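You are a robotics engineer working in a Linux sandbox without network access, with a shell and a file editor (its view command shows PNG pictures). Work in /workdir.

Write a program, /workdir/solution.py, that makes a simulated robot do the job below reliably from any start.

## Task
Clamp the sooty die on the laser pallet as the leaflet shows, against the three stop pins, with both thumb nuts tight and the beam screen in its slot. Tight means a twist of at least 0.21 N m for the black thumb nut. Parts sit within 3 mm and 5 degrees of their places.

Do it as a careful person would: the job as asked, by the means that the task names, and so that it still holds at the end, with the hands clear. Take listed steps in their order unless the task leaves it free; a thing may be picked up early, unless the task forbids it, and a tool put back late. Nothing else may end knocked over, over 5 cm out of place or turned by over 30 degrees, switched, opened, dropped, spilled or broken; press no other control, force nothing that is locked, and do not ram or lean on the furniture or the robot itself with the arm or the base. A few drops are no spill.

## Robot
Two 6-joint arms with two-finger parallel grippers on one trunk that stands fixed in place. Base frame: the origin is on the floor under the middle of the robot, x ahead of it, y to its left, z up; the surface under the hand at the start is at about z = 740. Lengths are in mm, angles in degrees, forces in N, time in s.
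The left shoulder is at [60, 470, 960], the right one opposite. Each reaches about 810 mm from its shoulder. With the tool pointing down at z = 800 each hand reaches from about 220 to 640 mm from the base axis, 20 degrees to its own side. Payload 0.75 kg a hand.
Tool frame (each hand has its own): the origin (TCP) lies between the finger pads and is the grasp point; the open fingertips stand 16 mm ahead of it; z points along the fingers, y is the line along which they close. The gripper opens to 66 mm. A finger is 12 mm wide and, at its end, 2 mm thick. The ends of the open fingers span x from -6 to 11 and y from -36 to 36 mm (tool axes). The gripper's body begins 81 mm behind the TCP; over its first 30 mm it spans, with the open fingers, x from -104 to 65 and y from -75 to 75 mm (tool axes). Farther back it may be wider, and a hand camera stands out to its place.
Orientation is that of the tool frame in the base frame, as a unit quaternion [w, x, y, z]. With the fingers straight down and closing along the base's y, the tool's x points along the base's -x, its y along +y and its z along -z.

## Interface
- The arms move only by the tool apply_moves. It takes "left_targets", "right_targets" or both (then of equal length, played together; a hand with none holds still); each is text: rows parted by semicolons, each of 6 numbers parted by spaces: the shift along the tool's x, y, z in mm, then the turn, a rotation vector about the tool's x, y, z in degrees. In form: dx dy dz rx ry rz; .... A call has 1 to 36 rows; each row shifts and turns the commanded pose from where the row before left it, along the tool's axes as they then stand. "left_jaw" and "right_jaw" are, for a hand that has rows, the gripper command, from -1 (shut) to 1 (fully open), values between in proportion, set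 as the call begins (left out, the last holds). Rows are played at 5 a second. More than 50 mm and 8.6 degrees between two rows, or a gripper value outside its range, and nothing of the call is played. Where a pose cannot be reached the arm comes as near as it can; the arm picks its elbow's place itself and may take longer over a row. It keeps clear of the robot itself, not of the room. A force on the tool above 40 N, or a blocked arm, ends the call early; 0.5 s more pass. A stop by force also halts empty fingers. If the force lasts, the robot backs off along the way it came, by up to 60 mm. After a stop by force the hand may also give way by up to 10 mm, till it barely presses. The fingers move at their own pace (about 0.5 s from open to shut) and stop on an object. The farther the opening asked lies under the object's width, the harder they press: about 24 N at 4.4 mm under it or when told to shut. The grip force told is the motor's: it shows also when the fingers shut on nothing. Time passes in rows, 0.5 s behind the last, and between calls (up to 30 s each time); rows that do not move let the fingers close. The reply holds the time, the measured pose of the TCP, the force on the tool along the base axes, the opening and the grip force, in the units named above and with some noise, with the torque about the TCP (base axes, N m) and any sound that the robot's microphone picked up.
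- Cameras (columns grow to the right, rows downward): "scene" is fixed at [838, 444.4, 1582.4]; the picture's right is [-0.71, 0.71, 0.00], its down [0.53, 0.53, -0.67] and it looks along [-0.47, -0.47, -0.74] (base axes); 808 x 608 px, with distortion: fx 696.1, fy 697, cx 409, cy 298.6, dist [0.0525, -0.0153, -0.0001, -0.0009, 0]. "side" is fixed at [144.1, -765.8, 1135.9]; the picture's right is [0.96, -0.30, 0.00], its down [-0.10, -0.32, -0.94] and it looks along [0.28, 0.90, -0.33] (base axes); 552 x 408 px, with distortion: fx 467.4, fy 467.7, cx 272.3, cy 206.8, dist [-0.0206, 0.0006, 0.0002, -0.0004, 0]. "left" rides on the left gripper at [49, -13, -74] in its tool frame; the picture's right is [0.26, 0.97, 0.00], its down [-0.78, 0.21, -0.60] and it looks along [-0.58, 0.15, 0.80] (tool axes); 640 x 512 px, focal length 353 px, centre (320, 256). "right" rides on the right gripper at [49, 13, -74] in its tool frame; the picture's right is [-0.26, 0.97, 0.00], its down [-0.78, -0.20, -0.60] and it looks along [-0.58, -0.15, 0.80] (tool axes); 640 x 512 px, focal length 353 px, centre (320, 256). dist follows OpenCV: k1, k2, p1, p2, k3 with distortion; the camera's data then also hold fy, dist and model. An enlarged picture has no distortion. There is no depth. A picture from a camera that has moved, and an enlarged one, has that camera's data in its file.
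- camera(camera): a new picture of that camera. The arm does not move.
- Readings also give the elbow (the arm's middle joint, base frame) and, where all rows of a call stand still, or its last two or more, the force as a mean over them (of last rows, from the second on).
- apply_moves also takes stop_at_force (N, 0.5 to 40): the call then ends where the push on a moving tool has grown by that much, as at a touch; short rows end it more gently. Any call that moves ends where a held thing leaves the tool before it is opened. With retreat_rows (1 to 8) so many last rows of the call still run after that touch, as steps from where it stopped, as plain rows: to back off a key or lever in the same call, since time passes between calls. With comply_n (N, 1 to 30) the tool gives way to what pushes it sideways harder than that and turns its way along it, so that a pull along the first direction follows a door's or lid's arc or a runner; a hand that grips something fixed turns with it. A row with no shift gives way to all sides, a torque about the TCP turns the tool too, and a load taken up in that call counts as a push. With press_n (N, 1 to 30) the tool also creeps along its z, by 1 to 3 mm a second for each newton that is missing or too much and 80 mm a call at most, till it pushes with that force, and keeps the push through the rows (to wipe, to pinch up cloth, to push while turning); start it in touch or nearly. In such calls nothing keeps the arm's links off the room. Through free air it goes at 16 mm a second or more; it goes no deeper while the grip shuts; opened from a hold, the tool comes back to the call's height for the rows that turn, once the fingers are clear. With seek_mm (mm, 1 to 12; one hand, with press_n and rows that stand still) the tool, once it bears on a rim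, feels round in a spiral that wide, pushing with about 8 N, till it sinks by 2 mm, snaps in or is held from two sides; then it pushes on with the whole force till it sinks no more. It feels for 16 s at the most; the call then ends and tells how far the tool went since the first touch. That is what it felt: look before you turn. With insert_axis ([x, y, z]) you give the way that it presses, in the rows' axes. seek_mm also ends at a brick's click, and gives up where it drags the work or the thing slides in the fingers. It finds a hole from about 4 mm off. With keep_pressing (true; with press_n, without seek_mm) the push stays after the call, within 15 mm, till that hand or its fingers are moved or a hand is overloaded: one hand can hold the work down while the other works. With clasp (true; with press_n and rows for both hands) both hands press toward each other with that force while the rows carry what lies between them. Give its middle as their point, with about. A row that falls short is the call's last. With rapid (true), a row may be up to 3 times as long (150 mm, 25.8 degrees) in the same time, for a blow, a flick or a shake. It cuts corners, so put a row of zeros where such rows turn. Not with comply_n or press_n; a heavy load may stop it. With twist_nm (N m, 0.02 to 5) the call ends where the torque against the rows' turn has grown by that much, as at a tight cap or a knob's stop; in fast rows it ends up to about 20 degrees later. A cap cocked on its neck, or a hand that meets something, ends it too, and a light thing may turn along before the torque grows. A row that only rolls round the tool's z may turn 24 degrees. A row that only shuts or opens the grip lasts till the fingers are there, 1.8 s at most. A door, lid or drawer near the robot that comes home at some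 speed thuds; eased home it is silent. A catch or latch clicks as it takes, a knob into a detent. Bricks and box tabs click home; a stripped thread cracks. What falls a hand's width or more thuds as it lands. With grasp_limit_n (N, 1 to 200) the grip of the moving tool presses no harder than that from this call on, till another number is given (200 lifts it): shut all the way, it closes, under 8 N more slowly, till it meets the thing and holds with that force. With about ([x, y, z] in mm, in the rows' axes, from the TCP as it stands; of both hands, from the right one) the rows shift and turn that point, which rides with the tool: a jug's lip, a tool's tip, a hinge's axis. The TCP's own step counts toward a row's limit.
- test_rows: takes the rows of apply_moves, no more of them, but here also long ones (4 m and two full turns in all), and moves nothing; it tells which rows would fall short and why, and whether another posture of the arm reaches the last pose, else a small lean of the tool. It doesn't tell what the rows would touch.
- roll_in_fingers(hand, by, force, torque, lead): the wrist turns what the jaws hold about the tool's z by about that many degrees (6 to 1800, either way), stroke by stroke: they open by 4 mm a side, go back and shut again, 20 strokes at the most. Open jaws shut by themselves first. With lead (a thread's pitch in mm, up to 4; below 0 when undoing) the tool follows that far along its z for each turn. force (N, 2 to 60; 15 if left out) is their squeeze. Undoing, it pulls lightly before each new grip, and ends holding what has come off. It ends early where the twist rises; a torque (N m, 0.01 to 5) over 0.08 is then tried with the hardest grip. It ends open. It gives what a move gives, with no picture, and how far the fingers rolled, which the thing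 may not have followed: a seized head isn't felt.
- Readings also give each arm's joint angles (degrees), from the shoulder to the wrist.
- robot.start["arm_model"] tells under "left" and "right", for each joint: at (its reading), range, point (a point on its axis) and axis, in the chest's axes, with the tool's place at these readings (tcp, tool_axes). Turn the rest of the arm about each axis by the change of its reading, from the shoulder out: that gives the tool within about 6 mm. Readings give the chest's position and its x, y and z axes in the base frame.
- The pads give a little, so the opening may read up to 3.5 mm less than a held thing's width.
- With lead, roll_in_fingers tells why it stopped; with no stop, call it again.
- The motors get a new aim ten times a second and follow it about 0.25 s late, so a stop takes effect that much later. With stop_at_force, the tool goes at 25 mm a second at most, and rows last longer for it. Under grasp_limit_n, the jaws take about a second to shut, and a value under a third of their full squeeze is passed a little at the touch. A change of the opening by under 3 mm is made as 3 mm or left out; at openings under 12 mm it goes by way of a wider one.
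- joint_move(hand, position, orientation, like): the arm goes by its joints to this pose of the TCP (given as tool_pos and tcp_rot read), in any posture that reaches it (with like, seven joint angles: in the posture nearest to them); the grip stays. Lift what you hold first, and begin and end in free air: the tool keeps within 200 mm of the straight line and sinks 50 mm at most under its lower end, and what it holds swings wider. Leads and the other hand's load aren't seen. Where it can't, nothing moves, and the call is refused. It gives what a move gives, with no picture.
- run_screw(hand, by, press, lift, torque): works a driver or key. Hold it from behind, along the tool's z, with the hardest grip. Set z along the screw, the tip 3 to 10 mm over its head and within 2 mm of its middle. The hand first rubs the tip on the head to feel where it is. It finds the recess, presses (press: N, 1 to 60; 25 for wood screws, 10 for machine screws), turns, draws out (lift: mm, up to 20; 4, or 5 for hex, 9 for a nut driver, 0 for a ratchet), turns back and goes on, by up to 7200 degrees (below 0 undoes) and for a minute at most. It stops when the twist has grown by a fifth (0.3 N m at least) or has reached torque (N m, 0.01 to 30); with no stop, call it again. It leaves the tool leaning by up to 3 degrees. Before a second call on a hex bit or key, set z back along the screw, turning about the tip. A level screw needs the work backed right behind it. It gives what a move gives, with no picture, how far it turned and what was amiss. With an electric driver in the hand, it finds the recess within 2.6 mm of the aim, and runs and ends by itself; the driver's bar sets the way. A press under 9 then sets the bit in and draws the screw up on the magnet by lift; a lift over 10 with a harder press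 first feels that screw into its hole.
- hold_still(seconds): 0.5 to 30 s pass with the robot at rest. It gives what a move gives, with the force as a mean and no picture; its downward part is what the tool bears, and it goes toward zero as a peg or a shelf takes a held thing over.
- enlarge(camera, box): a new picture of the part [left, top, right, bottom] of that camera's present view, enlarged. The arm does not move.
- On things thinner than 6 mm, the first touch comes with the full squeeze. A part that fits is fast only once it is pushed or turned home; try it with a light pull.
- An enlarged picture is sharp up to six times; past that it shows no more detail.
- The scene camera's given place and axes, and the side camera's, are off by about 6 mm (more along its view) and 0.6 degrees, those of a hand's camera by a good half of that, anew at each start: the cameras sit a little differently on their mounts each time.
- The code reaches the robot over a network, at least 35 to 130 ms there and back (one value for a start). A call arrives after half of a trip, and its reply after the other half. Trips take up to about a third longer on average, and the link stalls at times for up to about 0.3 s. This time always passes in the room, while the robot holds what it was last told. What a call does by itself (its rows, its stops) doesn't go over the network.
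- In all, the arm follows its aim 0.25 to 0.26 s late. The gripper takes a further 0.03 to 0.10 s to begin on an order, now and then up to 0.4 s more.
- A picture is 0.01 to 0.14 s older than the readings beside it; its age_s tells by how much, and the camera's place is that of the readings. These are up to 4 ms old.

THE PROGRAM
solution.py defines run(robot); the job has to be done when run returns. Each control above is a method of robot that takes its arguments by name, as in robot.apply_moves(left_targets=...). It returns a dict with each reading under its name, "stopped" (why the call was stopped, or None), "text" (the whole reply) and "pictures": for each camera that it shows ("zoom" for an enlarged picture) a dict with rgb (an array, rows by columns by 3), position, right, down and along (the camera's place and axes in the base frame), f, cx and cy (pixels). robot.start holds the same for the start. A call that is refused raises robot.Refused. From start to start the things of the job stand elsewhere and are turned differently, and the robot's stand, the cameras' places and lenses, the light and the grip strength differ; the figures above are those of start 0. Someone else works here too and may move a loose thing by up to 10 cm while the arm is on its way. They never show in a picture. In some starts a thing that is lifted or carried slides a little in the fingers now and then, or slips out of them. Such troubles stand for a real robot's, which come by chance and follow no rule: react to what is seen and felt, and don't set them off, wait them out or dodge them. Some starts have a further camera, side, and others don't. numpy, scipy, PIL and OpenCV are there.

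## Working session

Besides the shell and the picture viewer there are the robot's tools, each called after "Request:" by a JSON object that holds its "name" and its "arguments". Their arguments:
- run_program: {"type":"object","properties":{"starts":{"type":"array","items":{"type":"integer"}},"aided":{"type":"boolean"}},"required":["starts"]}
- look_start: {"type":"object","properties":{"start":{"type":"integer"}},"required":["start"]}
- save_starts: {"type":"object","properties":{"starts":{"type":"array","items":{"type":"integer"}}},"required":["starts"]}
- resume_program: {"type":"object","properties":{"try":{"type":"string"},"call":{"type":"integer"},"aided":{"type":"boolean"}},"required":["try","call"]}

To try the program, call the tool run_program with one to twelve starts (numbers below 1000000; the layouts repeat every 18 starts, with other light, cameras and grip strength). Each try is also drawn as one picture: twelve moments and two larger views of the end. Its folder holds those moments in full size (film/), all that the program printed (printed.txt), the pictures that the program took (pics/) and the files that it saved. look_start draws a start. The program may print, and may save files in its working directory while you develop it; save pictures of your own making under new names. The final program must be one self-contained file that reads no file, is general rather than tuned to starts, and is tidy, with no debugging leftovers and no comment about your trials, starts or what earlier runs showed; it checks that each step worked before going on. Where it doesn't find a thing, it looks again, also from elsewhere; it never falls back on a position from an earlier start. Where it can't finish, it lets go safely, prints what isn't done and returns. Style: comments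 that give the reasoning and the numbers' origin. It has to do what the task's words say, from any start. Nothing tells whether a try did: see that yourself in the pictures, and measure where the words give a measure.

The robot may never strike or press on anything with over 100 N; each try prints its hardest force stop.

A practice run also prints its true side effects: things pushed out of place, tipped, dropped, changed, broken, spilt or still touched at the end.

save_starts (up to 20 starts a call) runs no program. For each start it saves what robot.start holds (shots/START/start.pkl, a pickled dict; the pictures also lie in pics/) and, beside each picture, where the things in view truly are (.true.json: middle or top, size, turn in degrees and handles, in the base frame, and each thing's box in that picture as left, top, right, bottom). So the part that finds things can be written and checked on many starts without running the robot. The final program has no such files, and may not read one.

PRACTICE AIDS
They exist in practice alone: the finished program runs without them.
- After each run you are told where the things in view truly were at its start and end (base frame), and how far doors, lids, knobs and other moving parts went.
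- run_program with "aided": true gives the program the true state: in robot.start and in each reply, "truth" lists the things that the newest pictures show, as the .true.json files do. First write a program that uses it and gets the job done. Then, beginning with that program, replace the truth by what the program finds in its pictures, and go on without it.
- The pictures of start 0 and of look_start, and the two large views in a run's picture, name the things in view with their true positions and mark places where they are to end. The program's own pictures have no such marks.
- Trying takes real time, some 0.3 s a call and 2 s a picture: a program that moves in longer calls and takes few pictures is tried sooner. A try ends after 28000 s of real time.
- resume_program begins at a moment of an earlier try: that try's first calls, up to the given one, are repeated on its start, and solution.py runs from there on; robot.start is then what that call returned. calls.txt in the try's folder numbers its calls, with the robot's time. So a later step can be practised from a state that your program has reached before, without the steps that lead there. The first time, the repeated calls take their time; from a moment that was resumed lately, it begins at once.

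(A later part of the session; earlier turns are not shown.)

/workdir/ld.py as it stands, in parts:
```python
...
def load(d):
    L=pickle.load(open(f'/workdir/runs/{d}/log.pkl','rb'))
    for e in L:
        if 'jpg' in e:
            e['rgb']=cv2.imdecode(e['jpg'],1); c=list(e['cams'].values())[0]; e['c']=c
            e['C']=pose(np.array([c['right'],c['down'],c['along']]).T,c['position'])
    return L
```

```bash
cd /workdir; cat src/35_site.py src/50_find.py; sed -n 72,205p src/20_view.py
```

```text
# ---------------------------------------------------------------------------
# What stands where, and how much room that leaves a hand.
# ---------------------------------------------------------------------------

def leaflet_shape():
    """The leaflet on its easel: 420 wide, leaning back by 30 degrees. Origin: amid its lower edge."""
    shape, front = Shape(3.0), unit((-0.87, 0, 0.5))
    sheet = [(1, -210, 2), (1, 210, 2), (152, 210, 264), (152, -210, 264)]
    for k in range(4):
        shape.line(sheet[k - 1], sheet[k], front, front)
    shape.solids.append(Solid([(x, y, z) for x, z in ((0, 0), (153, 265), (195, 0)) for y in (-210, 210)]))
    return shape


LEAFLET = leaflet_shape()
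# Till the leaflet is found, it is taken to stand anywhere from 25 mm behind the board on.
UNSEEN_LEAFLET = [(LEAFLET, shift(100, y, TABLE_TOP)) for y in (-200, 200)]
# A heap of clothes, some 85 mm high, lies on the table past the board's right end.
CLUTTER = Shape()
CLUTTER.solids.append(Solid([(x, y, z) for x in (30, 450) for y, z in (
    (-395, TABLE_TOP), (-395, 10), (-460, 80), (-650, 80), (-650, TABLE_TOP))]))
# The robot's own platform, in its base frame.
PLATFORM = Shape().block((-200, -640, 700), (190, 640, 835))
# The gripper behind the fingers, in the tool's frame: rail, body and wrist, and the two cameras.
GRIPPER = (Shape().block((-15, -76, -98), (28, 76, -72)).block((-35, -40, -240), (30, 40, -72))
           .block((25, -35, -125), (65, 35, -72)).block((-112, -27, -138), (-35, 27, -98)))
GRIPPER_SKIN = np.vstack([solid.skin(18) for solid in GRIPPER.solids])
FINGER_SKIN = np.vstack([solid.skin(spacing) for solid, spacing in zip(FINGERS[1].solids, (5, 8, 10))])
FINGER_SKIN[FINGER_SKIN[:, 2] > 15.9, 2] = 17.5     # the tips touch 1.5 mm sooner than they show
FINGER_TIPS = np.tile(FINGER_SKIN[:, 2] > -15, 2)


def finger_points(opening):
    return np.vstack([(FINGER_SKIN + (0, opening / 2, 0)) * (1, side, 1) for side in (1, -1)])


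class Heights:
    """The height of the highest thing over each square millimetre, also widened by each of MARGINS.

    A hand that is over this map is free of everything, and so is its way straight up.
    """

    MARGINS = (1, 3, 5, 9, 20)
    CORNER, CELLS = np.array([-450, -650]), np.array([900, 1350])

    def __init__(self, things):
        z = np.full(self.CELLS, TABLE_TOP, np.float32)
        for shape, T in things:
            for solid in shape.solids:
                self._add(z, solid, T)
        self.maps = {0: z}
        for last, margin in zip((0,) + self.MARGINS, self.MARGINS):
            kind = cv2.MORPH_ELLIPSE if margin < 10 else cv2.MORPH_RECT
            self.maps[margin] = cv2.dilate(self.maps[last], cv2.getStructuringElement(kind, (2 * (margin - last) + 1,) * 2))

    def _cells(self, points):
        return np.clip(np.rint(points[..., :2] - self.CORNER).astype(int), 0, self.CELLS - 1)

    def _add(self, z, solid, T):
        cells = self._cells(apply(T, solid.corners))
        (i0, j0), (i1, j1) = cells.min(0), cells.max(0) + 1
        x, y = np.ogrid[i0:i1, j0:j1]
        top, bottom = np.inf, -np.inf
        for n, d in zip(solid.n @ T[:3, :3].T, solid.d):
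            room = d + n @ T[:3, 3] + 0.5 * norm(n[:2]) - n[0] * (x + self.CORNER[0]) - n[1] * (y + self.CORNER[1])
            if n[2] > -1e-6:
                top = np.minimum(top, room / max(n[2], 1e-6))
            else:
                bottom = np.maximum(bottom, room / n[2])
        z[i0:i1, j0:j1] = np.maximum(z[i0:i1, j0:j1], np.where(top >= bottom, top, TABLE_TOP))

    def level(self, points, margin=0):
        cells = self._cells(np.asarray(points, float))
        return self.maps[margin][cells[..., 0], cells[..., 1]]

    def gaps(self, points, margins):
        """For each margin, how high the lowest of each set of points is over all that lies that near it."""
        cells = self._cells(points)
        index = cells[..., 0] * self.CELLS[1] + cells[..., 1]
        return np.array([(points[..., 2] - self.maps[margin].take(index)).min(-1) for margin in margins])

    def gap(self, points, margin):
        return self.gaps(points, [margin])[0]


def ground(points):
    """The level of pallet, ribs, board or table under each point."""
    x, y = points[..., 0], points[..., 1]
    on_pallet = (np.abs(x) < 62.5) & (np.abs(y) < 120)
    on_ribs = (np.abs(x - RIBS[0, 0]) < 11) & (np.abs(y[..., None] - RIBS[:, 1]).min(-1) < 20)
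    on_board = (-159 < x) & (x < 74.5) & (np.abs(y) < 319.5)
    return np.select([on_pallet, on_ribs, on_board], [0, RIBS[0, 2], BOARD_TOP], TABLE_TOP)


class Part:
    def __init__(self, kind):
        self.kind, self.pose = kind, None
        self.holder = None      # the hand that has it
        self.seat = None        # the seat that it was seen in

    @property
    def place(self):
        """Its pose now, in a hand or not."""
        return self.holder.tool @ self.holder.hold if self.holder else self.pose

    def seen_at(self, T):
        """Take in a measured pose. What is within a fit's error of resting level does rest level."""
        self.pose = self.kind.levelled(T)
        over = self.pose[2, 3] - self.kind.foot(self.pose[:3, :3]) - ground(self.pose[:3, 3])
        self.pose = shift(z=-over * (abs(over) < 2.5)) @ self.pose


class Site:
    def __init__(self):
        self.parts, self.hands = [], []
        self.clues = []         # where parts were last, that have gone missing
        self.leaflet = UNSEEN_LEAFLET
        self.chance = np.random.default_rng(0)

    def lacks(self, kind):
        return sum(seat.kind is kind for seat in SEATS) > sum(part.kind is kind for part in self.parts)

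    def empty_seats(self):
        return [seat for seat in SEATS if not any(part.seat is seat for part in self.parts)]

    def record(self, part, T):
        """Note where a part was seen, and whether that is in a seat."""
        part.seen_at(T)
        part.seat = None
        part.seat = next((seat for seat in self.empty_seats() if seat.kind is part.kind and seat.holds(T)), None)
        if part not in self.parts:
            self.parts.append(part)

    def lose(self, part):
        self.clues.append(part.place[:3, 3] * (1, 1, 0))
        self.parts.remove(part)

    def base(self):
        """The robot's base frame in the world."""
        left, right = (apply(hand.stand(), hand.shoulder) for hand in self.hands)
        return pose(rot_z(heading(left - right) - 90), (left + right) / 2) @ shift(-60, 0, -960)

    def other(self, hand):
        return self.hands[hand is self.hands[0]]

    def loose(self, without=None):
        """The parts as (shape, pose)."""
        return [(part.kind.shape, part.place) for part in self.parts if part is not without]

    def covers(self, hand, without=None):
        """What may hide something from this hand's camera, apart from pallet and board."""
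        return self.loose(without) + self.other(hand).body()

    def heights(self, hand, without=None, alone=False):
        """All that this hand can run into; alone, once the other hand is out of the way."""
        return Heights((self.loose(without) if alone else self.covers(hand, without)) + self.leaflet
                       + [(FIXTURE, np.eye(4)), (CLUTTER, np.eye(4)), (PLATFORM, self.base())])
# ---------------------------------------------------------------------------
# Finding things: colours and edges in a wide picture suggest where a part may
# be, and an enlarged picture of that place decides.
# ---------------------------------------------------------------------------

def find_leaflet(views):
    """The leaflet's pose, from its outline in all these pictures, or None."""
    turns = [rot_z(a) for a in range(-24, 25, 3)]
    places = grid(np.arange(85, 230, 5), np.arange(-240, 241, 6), [TABLE_TOP])
    scores = sum(scan(view, LEAFLET, turns, places, 3, 50) for view in views)
    fit = max((fit_edges(views, LEAFLET, T, (6, 6, 1, 0.3, 1, 3), [(FIXTURE, np.eye(4))], reaches=(10, 6, 3, 2))
               for _, T in best_poses(scores, turns, places, 12, 5)), key=lambda fit: fit.count)
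    return fit.pose if fit.share > 0.7 and fit.count > 250 else None


def coloured(view, kind):
    """The pixels that have this kind's colour."""
    values = wrap(view.hsv[..., 0]), view.hsv[..., 1], view.hsv[..., 2]
    return np.all([(low <= v) & (v <= high) for v, (low, high) in zip(values, kind.colour)], 0)


def suggest(view, kind, around, radius):
    """The likeliest places of such a part within radius of a point: (score, poses), the best first."""
    mask = coloured(view, kind) & view.clear
    step, blur = (3, 2) if kind.half.max() < 30 else (4, 3)
    pixels = grid(np.arange(0, view.size[0], step), np.arange(0, view.size[1], step))[:, :2].astype(int)
    # A part's middle lies well inside its colour, and there are edges round about.
    inside = cv2.blur(mask.astype(np.float32), (9, 9)) > 0.6
    edged = cv2.blur(view.edges(blur).max(0), (int(3.5 * kind.half.max()),) * 2) > 30
    pixels = pixels[(inside & edged)[pixels[:, 1], pixels[:, 0]]]
    pixels = pixels[norm((view.on_level(pixels, 0) - around)[:, :2]) < radius]
    rated = []
    for rest in kind.rests if len(pixels) else ():
        height = kind.foot(rest)
        places = view.on_level(pixels, BOARD_TOP + height)
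        places = view.on_level(pixels, (TABLE_TOP if rest is LEANING else ground(places)[:, None]) + height)
        turns = kind.headings(rest, step / kind.half.max() / DEG)
        for score, T in best_poses(scan(view, kind.shape, turns, places, blur), turns, places, 8, 6):
            body = view.cover([(kind.shape, T)]) & view.clear
            rated.append((score * min(1.3 * mask[body].sum() / max(body.sum(), 1), 1), T))
    groups = []
    for score, T in sorted(rated, key=lambda item: -item[0]):
        group = next((g for g in groups if norm(g[1][0][:3, 3] - T[:3, 3]) < kind.half.max()), None)
        if group is None:
            groups.append((score, [T]))
        elif score > 0.65 * group[0]:
            group[1].append(T)
    return groups


def variants(view, kind, T):
    """Poses that a wide picture can't tell from T: turned over, or on the next level along the sight."""
    eye, found = view.camera[:3, 3], []
    for turn in (AS_FITTED, rot_z(180), rot_x(180), rot_y(180)):
        R = T[:3, :3] @ turn
        for level in (0, RIBS[0, 2], BOARD_TOP, TABLE_TOP):
            p = eye + (T[:3, 3] - eye) * (level + kind.foot(R) - eye[2]) / (T[2, 3] - eye[2])
            feet = apply(pose(R, p), kind.corners)
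            new = all(max(kind.difference(pose(R, p), other)) > 1 for other in found)
            if new and level in ground(np.vstack([p, feet[feet[:, 2] < level + 3]])):
                found.append(pose(R, p))
    return found


def in_full_view(view, kind, T):
    """Whether next to none of the part is cut off by the picture's border or the fingers."""
    return view.sees(apply(T, kind.skin)).mean() > 0.9


def confirm(view, zoom, kind, poses, others):
    """The pose, of these and their variants, that fits the enlarged picture best."""
    fits = []
    for T in (variant for T in poses[:4] for variant in variants(view, kind, T)):
        doubt, upright = ((4, 4, 0.6, 1, 1, 8) if is_level(T[:3, :3]) else (4, 4, 4, 6, 6, 8)), pose(None, T[:3, 3])
        near = fit_edges([view], kind.shape, T, doubt, others, upright, (4, 2)).pose
        fits.append(fit_edges([zoom], kind.shape, near, doubt, others, upright, (10, 5, 2), T))
    best = max(fits, key=lambda fit: fit.merit, default=Fit(poses[0]))
    if 0.25 < best.share < 0.7:
        # Half a match: the part may lean on something, or be turned otherwise than it seemed.
        starts = [fit.pose for fit in sorted(fits, key=lambda fit: -fit.share)[:2]] + poses[:3]
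        freer = max((locate([zoom], kind.shape, T, (3, 3, 4, 10, 10, 10), others, pose(None, T[:3, 3]), 2)
                     for T in starts), key=lambda fit: fit.merit)
        if freer.share > best.share + 0.2:
            return freer
    return best
        """The same picture, with the pixels of these things left out of searches."""
        view = copy.copy(self)
        view.clear, view._edges = self.clear & ~self.cover(things), {}
        return view

    def hsv(self):
        return cv2.cvtColor(self.smooth / 255, cv2.COLOR_RGB2HSV)

    def edges(self, blur):
        """For each of WAYS directions, how clearly each pixel lies on an edge across it: 0 to 1."""
        if blur not in self._edges:
            soft = cv2.GaussianBlur(self.smooth, (0, 0), blur)
            gx, gy = (cv2.Sobel(soft, cv2.CV_32F, i, 1 - i, scale=blur * 2.5 / 8) for i in (1, 0))
            xx, xy, yy = (cv2.transform(g, np.full((1, 3), 1 / 3)) for g in (gx * gx, gx * gy, gy * gy))
            total = xx + yy + 1e-6
            strength = 255 * total / (total + 12.0 ** 2) * self.clear      # a step of 12 grey levels counts half
            strength[[0, -1]] = strength[:, [0, -1]] = 0
            cos, sin = (xx - yy) / (2 * total), xy / total
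            self._edges[blur] = np.array([
                (np.square(np.square(cv2.addWeighted(cos, np.cos(2 * a), sin, np.sin(2 * a), 0.5))) * strength)
                .astype(np.uint8) for a in np.arange(WAYS) * np.pi / WAYS])
        return self._edges[blur]

    def index(self, points, shifts=None):
        """Where in the flattened picture the points fall, or the points moved by each of the shifts."""
        p = apply(inv(self.camera), points).astype(np.float32)
        x, y, z = p[..., 0], p[..., 1], p[..., 2]
        if shifts is not None:
            s = (shifts @ self.camera[:3, :3]).astype(np.float32)
            x, y, z = x + s[:, :1], y + s[:, 1:2], z + s[:, 2:]
        scale = np.float32(self.f) / np.maximum(z, 1)
        column, row = (np.clip(v * scale + np.float32(c), 0, n - 1).astype(np.int32)
                       for v, c, n in zip((x, y), self.centre, self.size))
        return row * np.int32(self.size[0]) + column

    def colours(self, pixels):
        pixels = np.asarray(pixels, np.float32)
        flat = pixels.reshape(len(pixels), -1, 2)
        found = cv2.remap(self.smooth, flat, None, cv2.INTER_LINEAR, borderMode=cv2.BORDER_REPLICATE)
        return found.reshape(pixels.shape[:-1] + (3,))


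PIXEL_MIDDLE = 0.5      # cx and cy count from the picture's corner, arrays from a pixel's middle
WAYS = 16
FAINT_EDGE = 2.0        # grey levels a pixel; the cameras' grain stays under it


def visible_edges(view, shape, T, others=(), spacing=3.0):
    """Edge points of the shape at T, about spacing pixels apart, and their normals in the picture.

    With others=None, points count even where they are hidden or outside the picture.
    """
    points, tangents = shape.outline(apply(inv(T), view.camera[:3, 3]))
    points, tangents = apply(T, points), tangents @ T[:3, :3].T
    pixels = view.project(points)
    along = view.project(points + 0.05 * tangents) - pixels
    stretch = norm(along) / 0.05 * min(shape.pitch, 1.5)
    keep = np.diff(np.floor(np.r_[0, np.cumsum(np.minimum(stretch / spacing, 1))])) > 0
    if keep.any() and others is not None:
        keep[keep] = view.sees(points[keep], others)
    return points[keep], unit(along[keep])[:, ::-1] * (1, -1)


def pixel_jacobian(view, points, pivot):
    """Pixels per mm and per degree of a small motion about the pivot pose, along its axes."""
    p = apply(inv(view.camera), points)
    lens = np.zeros((len(p), 2, 3))
    lens[:, 0, 0] = lens[:, 1, 1] = view.f / p[:, 2]
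    lens[:, :, 2] = -view.f * p[:, :2] / p[:, 2:] ** 2
    axes = pivot[:3, :3].T
    motion = np.concatenate([np.broadcast_to(axes, (len(p), 3, 3)),
                             np.cross(axes, (points - pivot[:3, 3])[:, None]) * DEG], 1)
    return lens @ view.camera[:3, :3].T @ motion.transpose(0, 2, 1)


def edge_peaks(view, pixels, normals, reach):
    """Along each normal: the offsets of the colour steps found there, and their steepness."""
    s = np.arange(-reach - 2, reach + 3, dtype=float)
    tangents = normals[:, ::-1] * (-1, 1)
    grid = (pixels[:, None, None] + s[None, :, None, None] * normals[:, None, None]
            + np.array([-1.3, 0, 1.3])[None, None, :, None] * tangents[:, None, None])
    profile = view.colours(grid).mean(2)
    steep = norm(profile[:, 2:] - profile[:, :-2]) / (2 * np.sqrt(3))
    a, b, c = steep[:, :-2], steep[:, 1:-1], steep[:, 2:]
    peak = (b > a) & (b >= c) & (b > FAINT_EDGE)
    offsets = s[2:-2] + 0.5 * (a - c) / np.minimum(a - 2 * b + c, -1e-6)
    return np.where(peak, offsets, 1e3), np.where(peak, b, 0)


class Fit:
    """The result of a fit: the pose, the share of edge points that lie on edges, their number."""

    def __init__(self, T, share=0.0, count=0, spread=None):
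        self.pose, self.share, self.count = T, share, count
        self.spread = np.eye(6) * 1e4 if spread is None else spread
        self.merit = count - 0.5 * (count / max(share, 1e-9) - count)      # hits less half the misses
        # True poses have 0.7 to 1 of their edge points on edges, false ones under 0.4.
        self.good = share > 0.55 and count > 40


def fit_edges(views, shape, T, doubt, others=(), pivot=None, reaches=(8, 4, 2), anchor=None):
    """Move the shape from T until its edges lie on the pictures' edges.

    doubt is the standard deviation of the pose anchor (T if left out), along and about the
    axes of the pose pivot (the anchor itself if left out); it holds what the pictures leave open.
    """
    anchor = T if anchor is None else anchor
    pivot = anchor if pivot is None else pivot
    prior = np.diag(np.asarray(doubt, float) ** -2.0)
    to_anchor = inv(pivot) @ anchor
    result = Fit(T)
    for reach in reaches:
        frame = T @ inv(to_anchor)
        away = step_between(pivot, frame)
        rows, offsets, weights = [], [], []
        for view in views:
            points, normals = visible_edges(view, shape, T, others)
            if len(points):
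                o, steep = edge_peaks(view, view.project(points), normals, int(reach) + 1)
                rows.append(np.einsum("ni,nij->nj", normals, pixel_jacobian(view, points, frame)))
                offsets.append(o)
                weights.append(steep / (steep + 3 * FAINT_EDGE))
        if sum(map(len, rows)) < 8:
            return Fit(T)
        J, offsets, weights = np.vstack(rows), np.vstack(offsets), np.vstack(weights)
        x = np.zeros(6)
        for width in np.geomspace(reach * 0.7, max(reach * 0.25, 0.6), 7):
            # Each point is drawn to the steps near it, softly at first and then only to the nearest.
            miss = offsets - (J @ x)[:, None]
            pull = weights * np.exp(-0.5 * np.minimum((miss / width) ** 2, 60))
            total = pull.sum(1)
            aim = (pull * miss).sum(1) / np.maximum(total, 1e-9)
            # Neighbouring points err together: about eight of them count as one.
```

```bash
cd /workdir; cat mk.sh; ls exp runs | head -80; cat exp/e9.py | cut -c1-200; ls runs/016_start0 | head -50; cat dv.py; cat st.py dn2.py
```

```text
#!/bin/bash
cat src/*.py $1 > solution.py
exp:
base.py
common.py
e1.py
e2.py
e3.py
e4.py
e5.py
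e5b.py
e6.py
e6b.py
e7.py
e7b.py
e8.py
e9.py

runs:
002_start10
003_start0
004_start0
004_start13
004_start5
005_start0
005_start11
005_start12
005_start13
005_start7
005_start8
006_start0
006_start5
007_start5
008_start0
008_start3
009_start0
010_start3
011_start0
012_start0
013_start11
013_start12
013_start13
013_start15
013_start16
013_start17
013_start18
013_start2
013_start23
013_start4
013_start7
013_start8
014_start0
014_start5
015_start0
015_start10
015_start13
015_start2
015_start3
015_start5
016_start0
016_start1
016_start11
016_start12
016_start13
016_start15
016_start17
016_start2
016_start3
016_start4
016_start7
016_start8

import pickle
def friction_test(robot):
    arms={h:Arm(robot,h) for h in('left','right')}; log=[]
    q0={'left':np.array([46,40,68,3,68,30.]),'right':np.array([20,40,68,-10,55,-20.])}
    for h,a in arms.items():
        a.follow(list(np.linspace(a.q,q0[h],12)[1:]),learn=False); a.reset_aim()
    def call(tag,ds,**k):
        txt={}
        for h,a in arms.items():
            rows=[]
            for d in ds:
                u=q0[h]+d; rows.append(step_between(a.forward(a.aim),a.forward(u))); a.aim=u
            txt[h+'_targets']=';'.join(' '.join('%.4f'%v for v in r) for r in rows)
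        r=robot.apply_moves(**txt,**k); log.append(dict(tag=tag,ds=np.array(ds),q0=q0,**{k:v for k,v in r.items() if k not in('text','pictures','truth')}))
    E=np.eye(6); K=E[5]*1.6
    call('go',[np.zeros(6)]*2)
    for j,s in((4,.12),(2,.15),(3,.12),(0,.08),(1,.35)):
        for d in list(np.arange(1,9)*s)+list(8*s-np.arange(1,9)*s): call('k%d'%j,[E[j]*d+K,E[j]*d])
    rng=np.random.default_rng(0); amp=np.array([.35,2,.9,.5,.7,.5])
    for i in range(50): d=rng.uniform(-1,1,6)*amp; call('rk',[d+K,d])
    for i in range(50): d=rng.uniform(-1,1,6)*amp; call('r',[d,d])
    for i in range(40): d=rng.uniform(-1,1,6)*amp; call('rkk',[d,d,d+K,d])
    for i in range(25):
        d=rng.uniform(-1,1,6)*amp
        for h,a in arms.items():
            a.aim=q0[h]+d; a.reset_aim()
        log.append(dict(tag='jm',ds=np.array([d]),q0=q0,**{k:v for k,v in a.reply.items() if k not in('text','pictures','truth')}))
    pickle.dump(log,open('log.pkl','wb'))

def die_test(robot):
    job=Job(robot); job.get_ready(); site=job.site; left,a=job.hands
    job.look_for((-100,-130),(DIE,STRAP,SCREEN)); job.look_for((-10,-250),(DIE,STRAP,SCREEN))
    die=[p for p in site.parts if p.kind is DIE][0]
    ch=GRASPS[DIE][:12]; c,P=reach_costs(a,site.heights(a,die),DIE,die.pose,ch); g=c.argmin()
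    left.park(); a.pick(die,ch[g],P[g]); a.glide(shift(z=110)@a.tool,12)
    roll=a.q[5]; home=np.array([66,25,80,0,75,roll])
    def go(q,n=10):
        a.follow(list(np.linspace(a.goal,q,n+1)[1:]),learn=False)
    go(home,16)
    for q1,q2,p in((40,60,180),(45,55,180),(50,50,180),(45,55,150),(55,40,180),(50,50,160),(59,35,180),(55,45,155)):
        q=np.array([66,q1,q2,0,p-q1-q2,roll])
        try:
            go(q,14); note('at',q1,q2,p,a.q-q,a.force)
            for k in range(1,5):
                go(q-np.array([0,k,0,0,0,0]),2); note('  up',k,a.q-q,a.force,'aim',a.aim[1]-q[1])
            a.play([a.aim]*8); note('  wait',a.q-q,a.force)
        except Trouble as t: note('TROUBLE',t)
        try:
            g_=a.q.copy(); g_[4]=min(g_[4]+50,118); a.goal=a.q; go(g_); g_=g_-np.array([0,12,0,0,0,0]); go(g_,12); note('back',a.q-g_); go(home,14)
        except Trouble as t: note('TROUBLE2',t); break
    a.check_hold(); note('hold',step_between(np.eye(4),a.hold))

def run(robot):
    P=[t for t in robot.start['truth'] if t['name']=='laser pallet'][0]['centre']
    D=[t for t in robot.start['truth'] if t['name']=='stop pin'][0]['centre']
    if tuple(D[:2]) in((491,292),(412,391)) and not globals().get('DIE_ONLY'):
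        friction_test(robot)
        if D[0]==491: return
        return
    die_test(robot)
calls.txt
film
film.png
notes.txt
pics
printed.txt
s001_wide.jpg
s002_cand.jpg
s003_cand.jpg
s004_cand.jpg
s005_wide.jpg
s006_cand.jpg
s007_cand.jpg
s008_cand.jpg
s009_cand.jpg
s010_cand.jpg
s011_cand.jpg
s012_wide.jpg
s013_cand.jpg
s014_cand.jpg
s015_wide.jpg
s016_cand.jpg
s017_wide.jpg
s018_cand.jpg
s019_cand.jpg
s020_wide.jpg
s021_cand.jpg
s022_wide.jpg
s023_cand.jpg
s024_stop_pin.jpg
s025_stop_pin.jpg
s026_stop_pin.jpg
s027_stop_pin.jpg
s028_stop_pin.jpg
s029_stop_pin.jpg
s030_stop_pin.jpg
s031_stop_pin.jpg
s032_stop_pin.jpg
s033_stop_pin.jpg
s034_stop_pin.jpg
s035_stop_pin.jpg
s036_rest_bar.jpg
s037_rest_bar.jpg
s038_rest_bar.jpg
s039_rest_bar.jpg
s040_rest_bar.jpg
s041_rest_bar.jpg
s042_rest_bar.jpg
s043_rest_bar.jpg
s044_rest_bar.jpg
exec(open('/workdir/ld.py').read())
import glob,os
_rowf=row
for f in sorted(glob.glob('/workdir/src/*.py')): exec(open(f).read())
from scipy.spatial import cKDTree
exec(open('/workdir/dv2.py').read())
import sys,re,glob,collections
runs=sys.argv[1:]
for r in runs:
    L=open(r+'/notes.txt').read().split('\n'); out=[]; cur=None; prev=None
    for l in L:
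        w=l.split()
        if len(w)<3: continue
        if w[2]=='MOVE':
            m=re.match(r'.*MOVE (\w)\w+ (stop|rest|heel|strap|thumb|beam|die)',l); cur=[m[1].upper()+{'stop':'pin','rest':'bar','heel':'post','strap':'strap','thumb':'nut','beam':'scr','die':'die'}[m[2]],0,'']; out.append(cur); prev=None
            m=re.search(r'at \((\S+), (\S+)\)',l)
            if m is None or abs(float(m[1]))>60 or abs(float(m[2]))>110: cur[0]+='*'
        elif w[2]=='down':
            z=float(w[3])
            if prev is None or z>prev+1: cur[1]+=1
            prev=z
        elif w[2]=='PLACED': cur[2]+='-' if ' None ' in l and '*' not in cur[0] else ''
        elif w[2]=='TROUBLE' and cur: cur[2]+='!'
    print(r.split('_')[-1],' '.join('%s%d%s'%tuple(c) for c in out))
import sys,re
r,kind=sys.argv[1],sys.argv[2]; on=False; line=''; prev=None
for l in open(r+'/notes.txt'):
    w=l.split()
    if len(w)<3: continue
    if w[2]=='MOVE':
        on=kind in l.split('[')[0].split(' at (')[0]
        if line: print(line); line=''
        if on: print(l.rstrip()[:190]); prev=None
    elif on and w[2]=='down':
        z=float(w[3]); v=[float(x) for x in re.findall(r'\[(.*?)\]',l)[0].split()]
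        if prev is not None and z>prev+1: print(line); line=''
        line+=' %.0f:(%.1f %.1f %.1f)'%(z,*v); prev=z
    elif on and w[2] in('PLACED','TROUBLE'):
        if line: print(line); line=''
        print('   ',l.strip()[:150])
```

```bash
cd /workdir; grep -E "stroke|SWEEP|CHECK" runs/016_start0/notes.txt | cut -c1-260 | tail -50; tail -5 runs/016_start0/calls.txt | cut -c1-300
```

```text
  156   20 CHECKPOINT 31 79.00
  465   62 CHECKPOINT 93 188.60
  553   68 CHECKPOINT 129 245.10
  616   74 CHECKPOINT 160 292.90
  713   80 CHECKPOINT 203 364.70
 1047  100 CHECKPOINT 385 570.50
 1482  137 CHECKPOINT 579 817.90
 1547  144 CHECKPOINT 609 861.00
 1625  150 CHECKPOINT 644 912.40
 1696  155 CHECKPOINT 681 960.50
 1786  160 CHECKPOINT 725 1023.60
 1864  168 CHECKPOINT 757 1074.50
 1933  175 CHECKPOINT 784 1119.10
 1933  175 SWEEP left 33 [-0.44 70.03 62.12] False
 1967  176 stroke 240.00 62.72  [ 4.4 -2.9 -0.7] [-0.06, -0.12, 0.05] 28.30 [ 1.44 69.89 65.26] [-0.06  0.11 -0.17 -0.16 -0.02  0.23]
 2000  177 stroke 240.00 60.93  [ 8.6 -8.3 -0.2] [-0.02, 0.14, 0.06] 26.50 [ 0.04 69.67 63.95] [ 0.06 -0.1   0.12 -0.09 -0.19  0.43]
 2026  178 stroke 240.00 60.24  [ 9.8 -9.8 -0.1] [0.36, 0.06, 0.0] 26.20 [ 0.99 69.73 63.56] [ 0.03 -0.18  0.21 -0.2  -0.43  0.33]
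 2053  178 stroke 240.00 59.21  [ 9.1 -9.8  0.5] [-0.17, 0.08, 0.04] 26.50 [ 0.41 69.63 61.46] [ 0.06  0.23 -0.33 -0.14  0.18  0.81]
 2083  179 stroke 240.00 58.53  [ 7.6 -6.6  0.3] [0.0, -0.15, -0.01] 26.50 [ 0.65 69.57 61.35] [ 0.04 -0.01 -0.01 -0.18 -0.22  0.68]
 2117  179 stroke 240.00 57.67  [ 9.6 -8.2 -0.2] [0.07, 0.08, 0.04] 26.50 [ 0.23 69.57 60.96] [ 0.08 -0.01 -0.11 -0.16  0.04  0.36]
 2147  180 stroke 240.00 57.03  [ 5.3 -5.   0.4] [-0.08, -0.18, 0.03] 27.70 [ 0.63 69.58 60.25] [ 0.06  0.06 -0.22 -0.16  0.08  0.45]
 2174  181 stroke 240.00 56.03  [ 9.5 -8.8  0.4] [0.18, 0.15, 0.06] 28.30 [ 0.62 69.74 59.14] [-0.01 -0.02 -0.06 -0.08 -0.1   0.35]
 2201  181 stroke 240.00 55.34  [ 5.5 -5.7 -0.8] [-0.08, -0.18, 0.0] 26.20 [ 0.54 69.81 58.34] [ 0.01 -0.09  0.1  -0.1  -0.34  0.37]
 2208  181 CHECKPOINT 860 1328.40
 2209  181 SWEEP right 33 [ -0.33 -69.73  61.63] True
 2245  183 stroke 240.00 62.78  [10.9 14.2 -1.1] [-0.15, -0.01, 0.03] 28.10 [ -0.11 -69.21  65.19] [ 0.03 -0.02  0.1   0.12 -0.19 -0.74]
 2272  183 stroke 240.00 60.82  [10.1 12.4 -0.4] [-0.07, -0.02, 0.05] 26.20 [  0.39 -70.82  64.3 ] [-0.03 -0.55  0.9  -0.2  -0.73 -0.48]
 2305  184 stroke 240.00 60.01  [ 9.8 12.1 -1.8] [-0.18, 0.04, 0.0] 26.50 [ -0.43 -69.09  63.6 ] [ 0.1  -0.42  0.62 -0.08 -0.69 -0.47]
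 2338  185 stroke 240.00 59.30  [ 4.1  5.2 -5. ] [0.1, -0.25, 0.02] 26.50 [ -0.24 -69.85  60.89] [ 0.05 -0.11  0.42 -0.11 -0.45 -0.1 ]
 2363  186 stroke 240.00 58.56  [10.4 12.2 -2.9] [-0.17, 0.18, 0.03] 26.50 [ -0.35 -69.56  59.89] [ 0.08  0.01  0.25 -0.11 -0.4  -0.23]
 2392  186 stroke 240.00 57.66  [ 6.6  6.6 -0.3] [-0.06, 0.0, 0.04] 27.90 [  0.03 -70.6   60.97] [ 0.04 -0.02 -0.09 -0.25  0.19 -0.39]
 2419  187 stroke 240.00 56.82  [ 5.7  7.6 -0.1] [0.16, -0.18, 0.02] 28.10 [  0.42 -70.52  60.06] [ 0.02  0.18 -0.46 -0.26  0.47 -0.41]
 2445  188 stroke 240.00 55.90  [10.8 11.5  0.2] [-0.22, 0.31, 0.08] 26.20 [  0.12 -70.2   58.18] [ 0.01  0.15 -0.21 -0.13  0.15 -0.3 ]
 2479  189 stroke 240.00 55.23  [ 6.1  8.4 -2.5] [0.08, -0.25, 0.03] 26.20 [ -0.48 -68.66  60.98] [ 0.14 -0.12 -0.37 -0.11  0.35 -0.58]
 2506  189 stroke 105.00 54.36 stopped in row 15 (right hand): the torque grew by the amount asked; the commanded pose is now the measured one [-1.9 -1.6  0.9] [0.16, -0.12, -0.2] 26.20 [ -0.83 -71.61  58.48] [-0.03 -0.16  0.13 -0.1   0.38  2.51]
 2531  190 stroke 22.50 54.77 stopped in row 6 (right hand): the torque grew by the amount asked; the commanded pose is now the measured one [ 1.   0.2 -0.3] [-0.02, 0.03, -0.13] 26.50 [  5.55 -74.51  58.22] [-0.47  0.42 -0.8  -0.67  0.71  3.29]
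 2538  190 CHECKPOINT 950 1570.60
 2538  191 SWEEP left 33 [-0.44 70.03 54.51] True
 2574  192 stroke 105.00 55.87 stopped in row 15 (left hand): the torque grew by the amount asked; the commanded pose is now the measured one [ 2.8 -2.1  1.5] [0.04, 0.12, -0.1] 26.50 [-1.73 71.   58.98] [-0.09 -0.32  0.6   0.12 -0.11  0.85]
 2597  192 stroke 15.00 55.20 stopped in row 5 (left hand): the torque grew by the amount asked; the commanded pose is now the measured one [ 4.6 -5.   3.8] [0.15, 0.16, 0.04] 26.70 [-1.93 67.16 58.39] [ 0.12  0.29 -0.48  0.59  0.4  -2.01]
 2603  192 CHECKPOINT 976 1621.80
1021 1695.1 s apply_moves
1022 1695.2 s camera
1023 1695.4 s enlarge
1024 1701.2 s apply_moves
1025 1706.1 s apply_moves
```

```bash
cd /workdir; cat runs/016_start0/printed.txt | cut -c1-400; ls runs/016_start0 | grep -v jpg; ls runs/016_start0/pics | tail -5; cat exp/e7b.py | cut -c1-220 | head -80; python - <<'E'
import json,glob
f=sorted(glob.glob('shots/0/pics/*true.json'))[0]
for t in json.load(open(f)) if isinstance(json.load(open(f)),list) else json.load(open(f)).get('things',[]): print(t)
E
```

```text
Trouble: the rest bar at (0, -24) on the pallet does not go in
Trouble: the beam screen lies otherwise than thought
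Done: all parts seen in place, both nuts tight.
calls.txt
film
film.png
notes.txt
pics
printed.txt
solution.py
state0031.pkl
state0093.pkl
state0129.pkl
state0160.pkl
state0203.pkl
state0385.pkl
state0579.pkl
state0609.pkl
state0644.pkl
state0681.pkl
state0725.pkl
state0757.pkl
state0784.pkl
state0860.pkl
state0950.pkl
state0976.pkl
976_zoom.png
983_zoom.json
983_zoom.png
992_zoom.json
992_zoom.png
def tq(a): return np.array(a.reply[a.side+'_torque'])
def nutview(a,y,z0,tag):
    z=a.look(np.array([0,y,z0]),60); T=shift(0,y,z0)
    f=locate([z],NUT.shape,T,(1.5,1.5,4,3,3,1),PLACED); note('nut',tag,f.share,f.count,f.pose[:3,3],f.pose[:3,2],'tool',a.tool[:3,3],'F',a.force,'T',tq(a)); snap(tag,z,[(NUT.shape,f.pose)],PLACED); return f.pose[2,3]
def resync(a):
    T=a.forward(a.q); qq=Rotation.from_matrix(T[:3,:3]).as_quat(); q=a.q
    a._read(a.robot.joint_move(hand=a.side,position=[float(x) for x in T[:3,3]],orientation=[float(x) for x in qq[[3,0,1,2]]])); a.aim=q; a.goal=a.q; note('resync',a.q-q)
def run(robot):
    L,R,things,P=begin(robot); a=L; calib(a)
    PLACED.extend([(DIE.shape,pose(rot_z(90),(2,2,25))),(STRAP.shape,pose(rot_z(90),(0,72.3,40))),(STRAP.shape,pose(rot_z(-90),(0,-72.3,40)))])
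    nuts=things('black thumb nut')
    for T,y,tilt in zip(nuts,(70,-70),(0,25)):
      try:
        azp=heading(T[:3,3]+P-a.shoulder); az=heading(np.array([0,y,0])+P-a.shoulder); G=lambda T:pose(down(azp,tilt,azp),T[:3,3]+[0,0,-2+tilt/10])@shift(-4,0,-16)
        H=pick(a,NUT,T,G,48); S=pose(down(az+20,tilt,az+20))@H; S=pose(shortest_turn(S[:3,2],UP)@S[:3,:3],(0,y,53.5))
        H=hover(a,NUT,H,S,18); ok=lower(a,H,S,(0,0,-7.5),17.5,12,5); z=nutview(a,y,(a.tool@H)[2,3],'down')
        a.follow([a.q],learn=False); a.grip(40); z=nutview(a,y,z-3,'open')
        C=np.array([0,y,0.]); half=135 if tilt==0 else 55
        def back(z,frm):
            T0=pose(down(az+half,tilt,az+half),(0,y,z-1+tilt/10))@shift(-4,0,-16)
            a.follow([a.joints_for(turned_about(rot_z(x),C)@T0) for x in np.linspace(frm,0,int(abs(frm)/7.5)+2)]); a.settle(T0,(4,0,12),1.5,1.5,tries=2); return T0
        frm=-(half-20)
        for k in range(40):
            T0=back(z,frm); frm=-2*half
            path=[a.joints_for(shift(z=x/360*1.25)@turned_about(rot_z(x),C)@T0) for x in np.linspace(0,-2*half,int(2*half/7.7)+1)[1:]]
            a.grip(0); stop=False
            try: a.play([a.aim_for(q,np.sign(q-p)*(np.abs(q-p)>.1)) for p,q in zip([a.q]+path,path)],twist_nm=0.25); a.goal=path[-1]
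            except Trouble as e: stop=True; note(e,a.reply['text'][:400].replace('\n',' | '))
            note('stroke',k,apply(a.tool,(4,0,16)),step_between(a.true_pose(a.goal),a.tool)[3:],a.force,tq(a),a.opening,a.q)
            if stop:
                q=a.q; a.play([a.aim]*3); note('held',a.q-q,tq(a)); a.grip(40); note('opened',a.q-q,tq(a)); resync(a); frm=wrap(heading(a.tool[:3,1])-heading(T0[:3,1])+half)-half
            else: a.grip(40)
            if k%3==0 or stop: z=nutview(a,y,z,'stroke')
            else: z-=2*half/360*1.25
            z=max(z,53)
            if stop and z<54.5: break
        T0=back(z,frm); a.grip(0)
        for x in (-1,-2,-3,-4,-6,-8,-11,-14,-18,-24,-30,-38,-46):
            a.follow([a.joints_for(turned_about(rot_z(x),C)@T0)],rest=False,learn=False); note('try',x,vec_rot(a.tool[:3,:3]@a.true_pose(a.goal)[:3,:3].T),a.force,tq(a),a.opening,a.reply['left_gripper_force'],[k for k in
        note(a.reply['text'][:300]); a.grip(40); nutview(a,y,z,'end')
        a.glide([shift(z=70)@a.tool])
      except Trouble as e: note(e); a.grip(44); a.glide([shift(z=70)@a.tool])
    park(a)
{'name': 'stop pin', 'centre': [491.0, 292.0, 771.0], 'size': [16.0, 16.0, 38.0], 'yaw': -36.0, 'tilt': 0, 'foot_top_z': [752.0, 790.0], 'box': [398, 247, 417, 275]}
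{'name': 'stop pin', 'centre': [424.0, 274.0, 771.0], 'size': [16.0, 16.0, 38.0], 'yaw': -54.0, 'tilt': 0, 'foot_top_z': [752.0, 790.0], 'box': [408, 193, 430, 221]}
{'name': 'stop pin', 'centre': [462.0, 203.0, 771.0], 'size': [16.0, 16.0, 38.0], 'yaw': -90.0, 'tilt': 0, 'foot_top_z': [752.0, 790.0], 'box': [333, 211, 350, 236]}
{'name': 'sooty die', 'centre': [399.0, -154.0, 761.0], 'size': [84.0, 48.0, 18.0], 'yaw': 73.0, 'tilt': 0, 'foot_top_z': [752.0, 770.0]}
{'name': 'rest bar', 'centre': [454.0, 337.0, 762.0], 'size': [12.0, 44.0, 21.0], 'yaw': -117.0, 'tilt': 0, 'foot_top_z': [752.0, 773.0]}
{'name': 'heel post', 'centre': [427.0, 237.0, 779.0], 'size': [18.0, 18.0, 53.0], 'yaw': -55.0, 'tilt': 0, 'foot_top_z': [752.0, 805.0], 'box': [373, 187, 398, 221]}
{'name': 'strap clamp', 'centre': [310.0, -65.0, 766.0], 'size': [78.0, 24.0, 12.0], 'yaw': -90.0, 'tilt': 0, 'foot_top_z': [760.0, 772.0]}
{'name': 'rest bar', 'centre': [355.0, 389.0, 750.0], 'size': [12.0, 44.0, 21.0], 'yaw': 165.0, 'tilt': 0, 'foot_top_z': [740.0, 761.0], 'box': [521, 146, 568, 183]}
{'name': 'heel post', 'centre': [390.0, 359.0, 767.0], 'size': [18.0, 18.0, 53.0], 'yaw': 8.0, 'tilt': 0, 'foot_top_z': [740.0, 793.0], 'box': [491, 180, 525, 212]}
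{'name': 'strap clamp', 'centre': [310.0, -198.0, 766.0], 'size': [78.0, 24.0, 12.0], 'yaw': -90.0, 'tilt': 0, 'foot_top_z': [760.0, 772.0]}
{'name': 'beam screen', 'centre': [472.0, -198.0, 787.0], 'size': [120.0, 6.0, 70.0], 'yaw': -90.0, 'tilt': 0, 'foot_top_z': [752.0, 822.0]}
{'name': 'black thumb nut', 'centre': [274.0, 183.0, 759.0], 'size': [29.0, 29.0, 15.0], 'yaw': -128.0, 'tilt': 0, 'foot_top_z': [752.0, 767.0], 'box': [372, 0, 414, 26]}
{'name': 'black thumb nut', 'centre': [325.0, 90.0, 759.0], 'size': [29.0, 29.0, 15.0], 'yaw': -14.0, 'tilt': 0, 'foot_top_z': [752.0, 767.0], 'box': [238, 15, 278, 61]}
{'name': 'laser pallet', 'centre': [424.0, 30.0, 794.0], 'size': [240.0, 125.0, 83.0], 'yaw': -90.0, 'tilt': 0, 'foot_top_z': [752.0, 835.0], 'box': [1, 14, 319, 229]}
{'name': 'cream kit board', 'centre': [382.0, 30.0, 754.0], 'size': [640.0, 235.0, 28.0], 'yaw': -90.0, 'tilt': 0, 'foot_top_z': [740.0, 768.0], 'box': [0, 0, 572, 262]}
```

```bash
cd /workdir; grep -l " try " runs/*/notes.txt runs/*/printed.txt 2>/dev/null; for f in $(grep -l " try " runs/*/notes.txt); do echo $f; grep -E " try |held|opened|stopped" $f | cut -c1-330 | head -50; done
```

```text
runs/012_start0/printed.txt
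```

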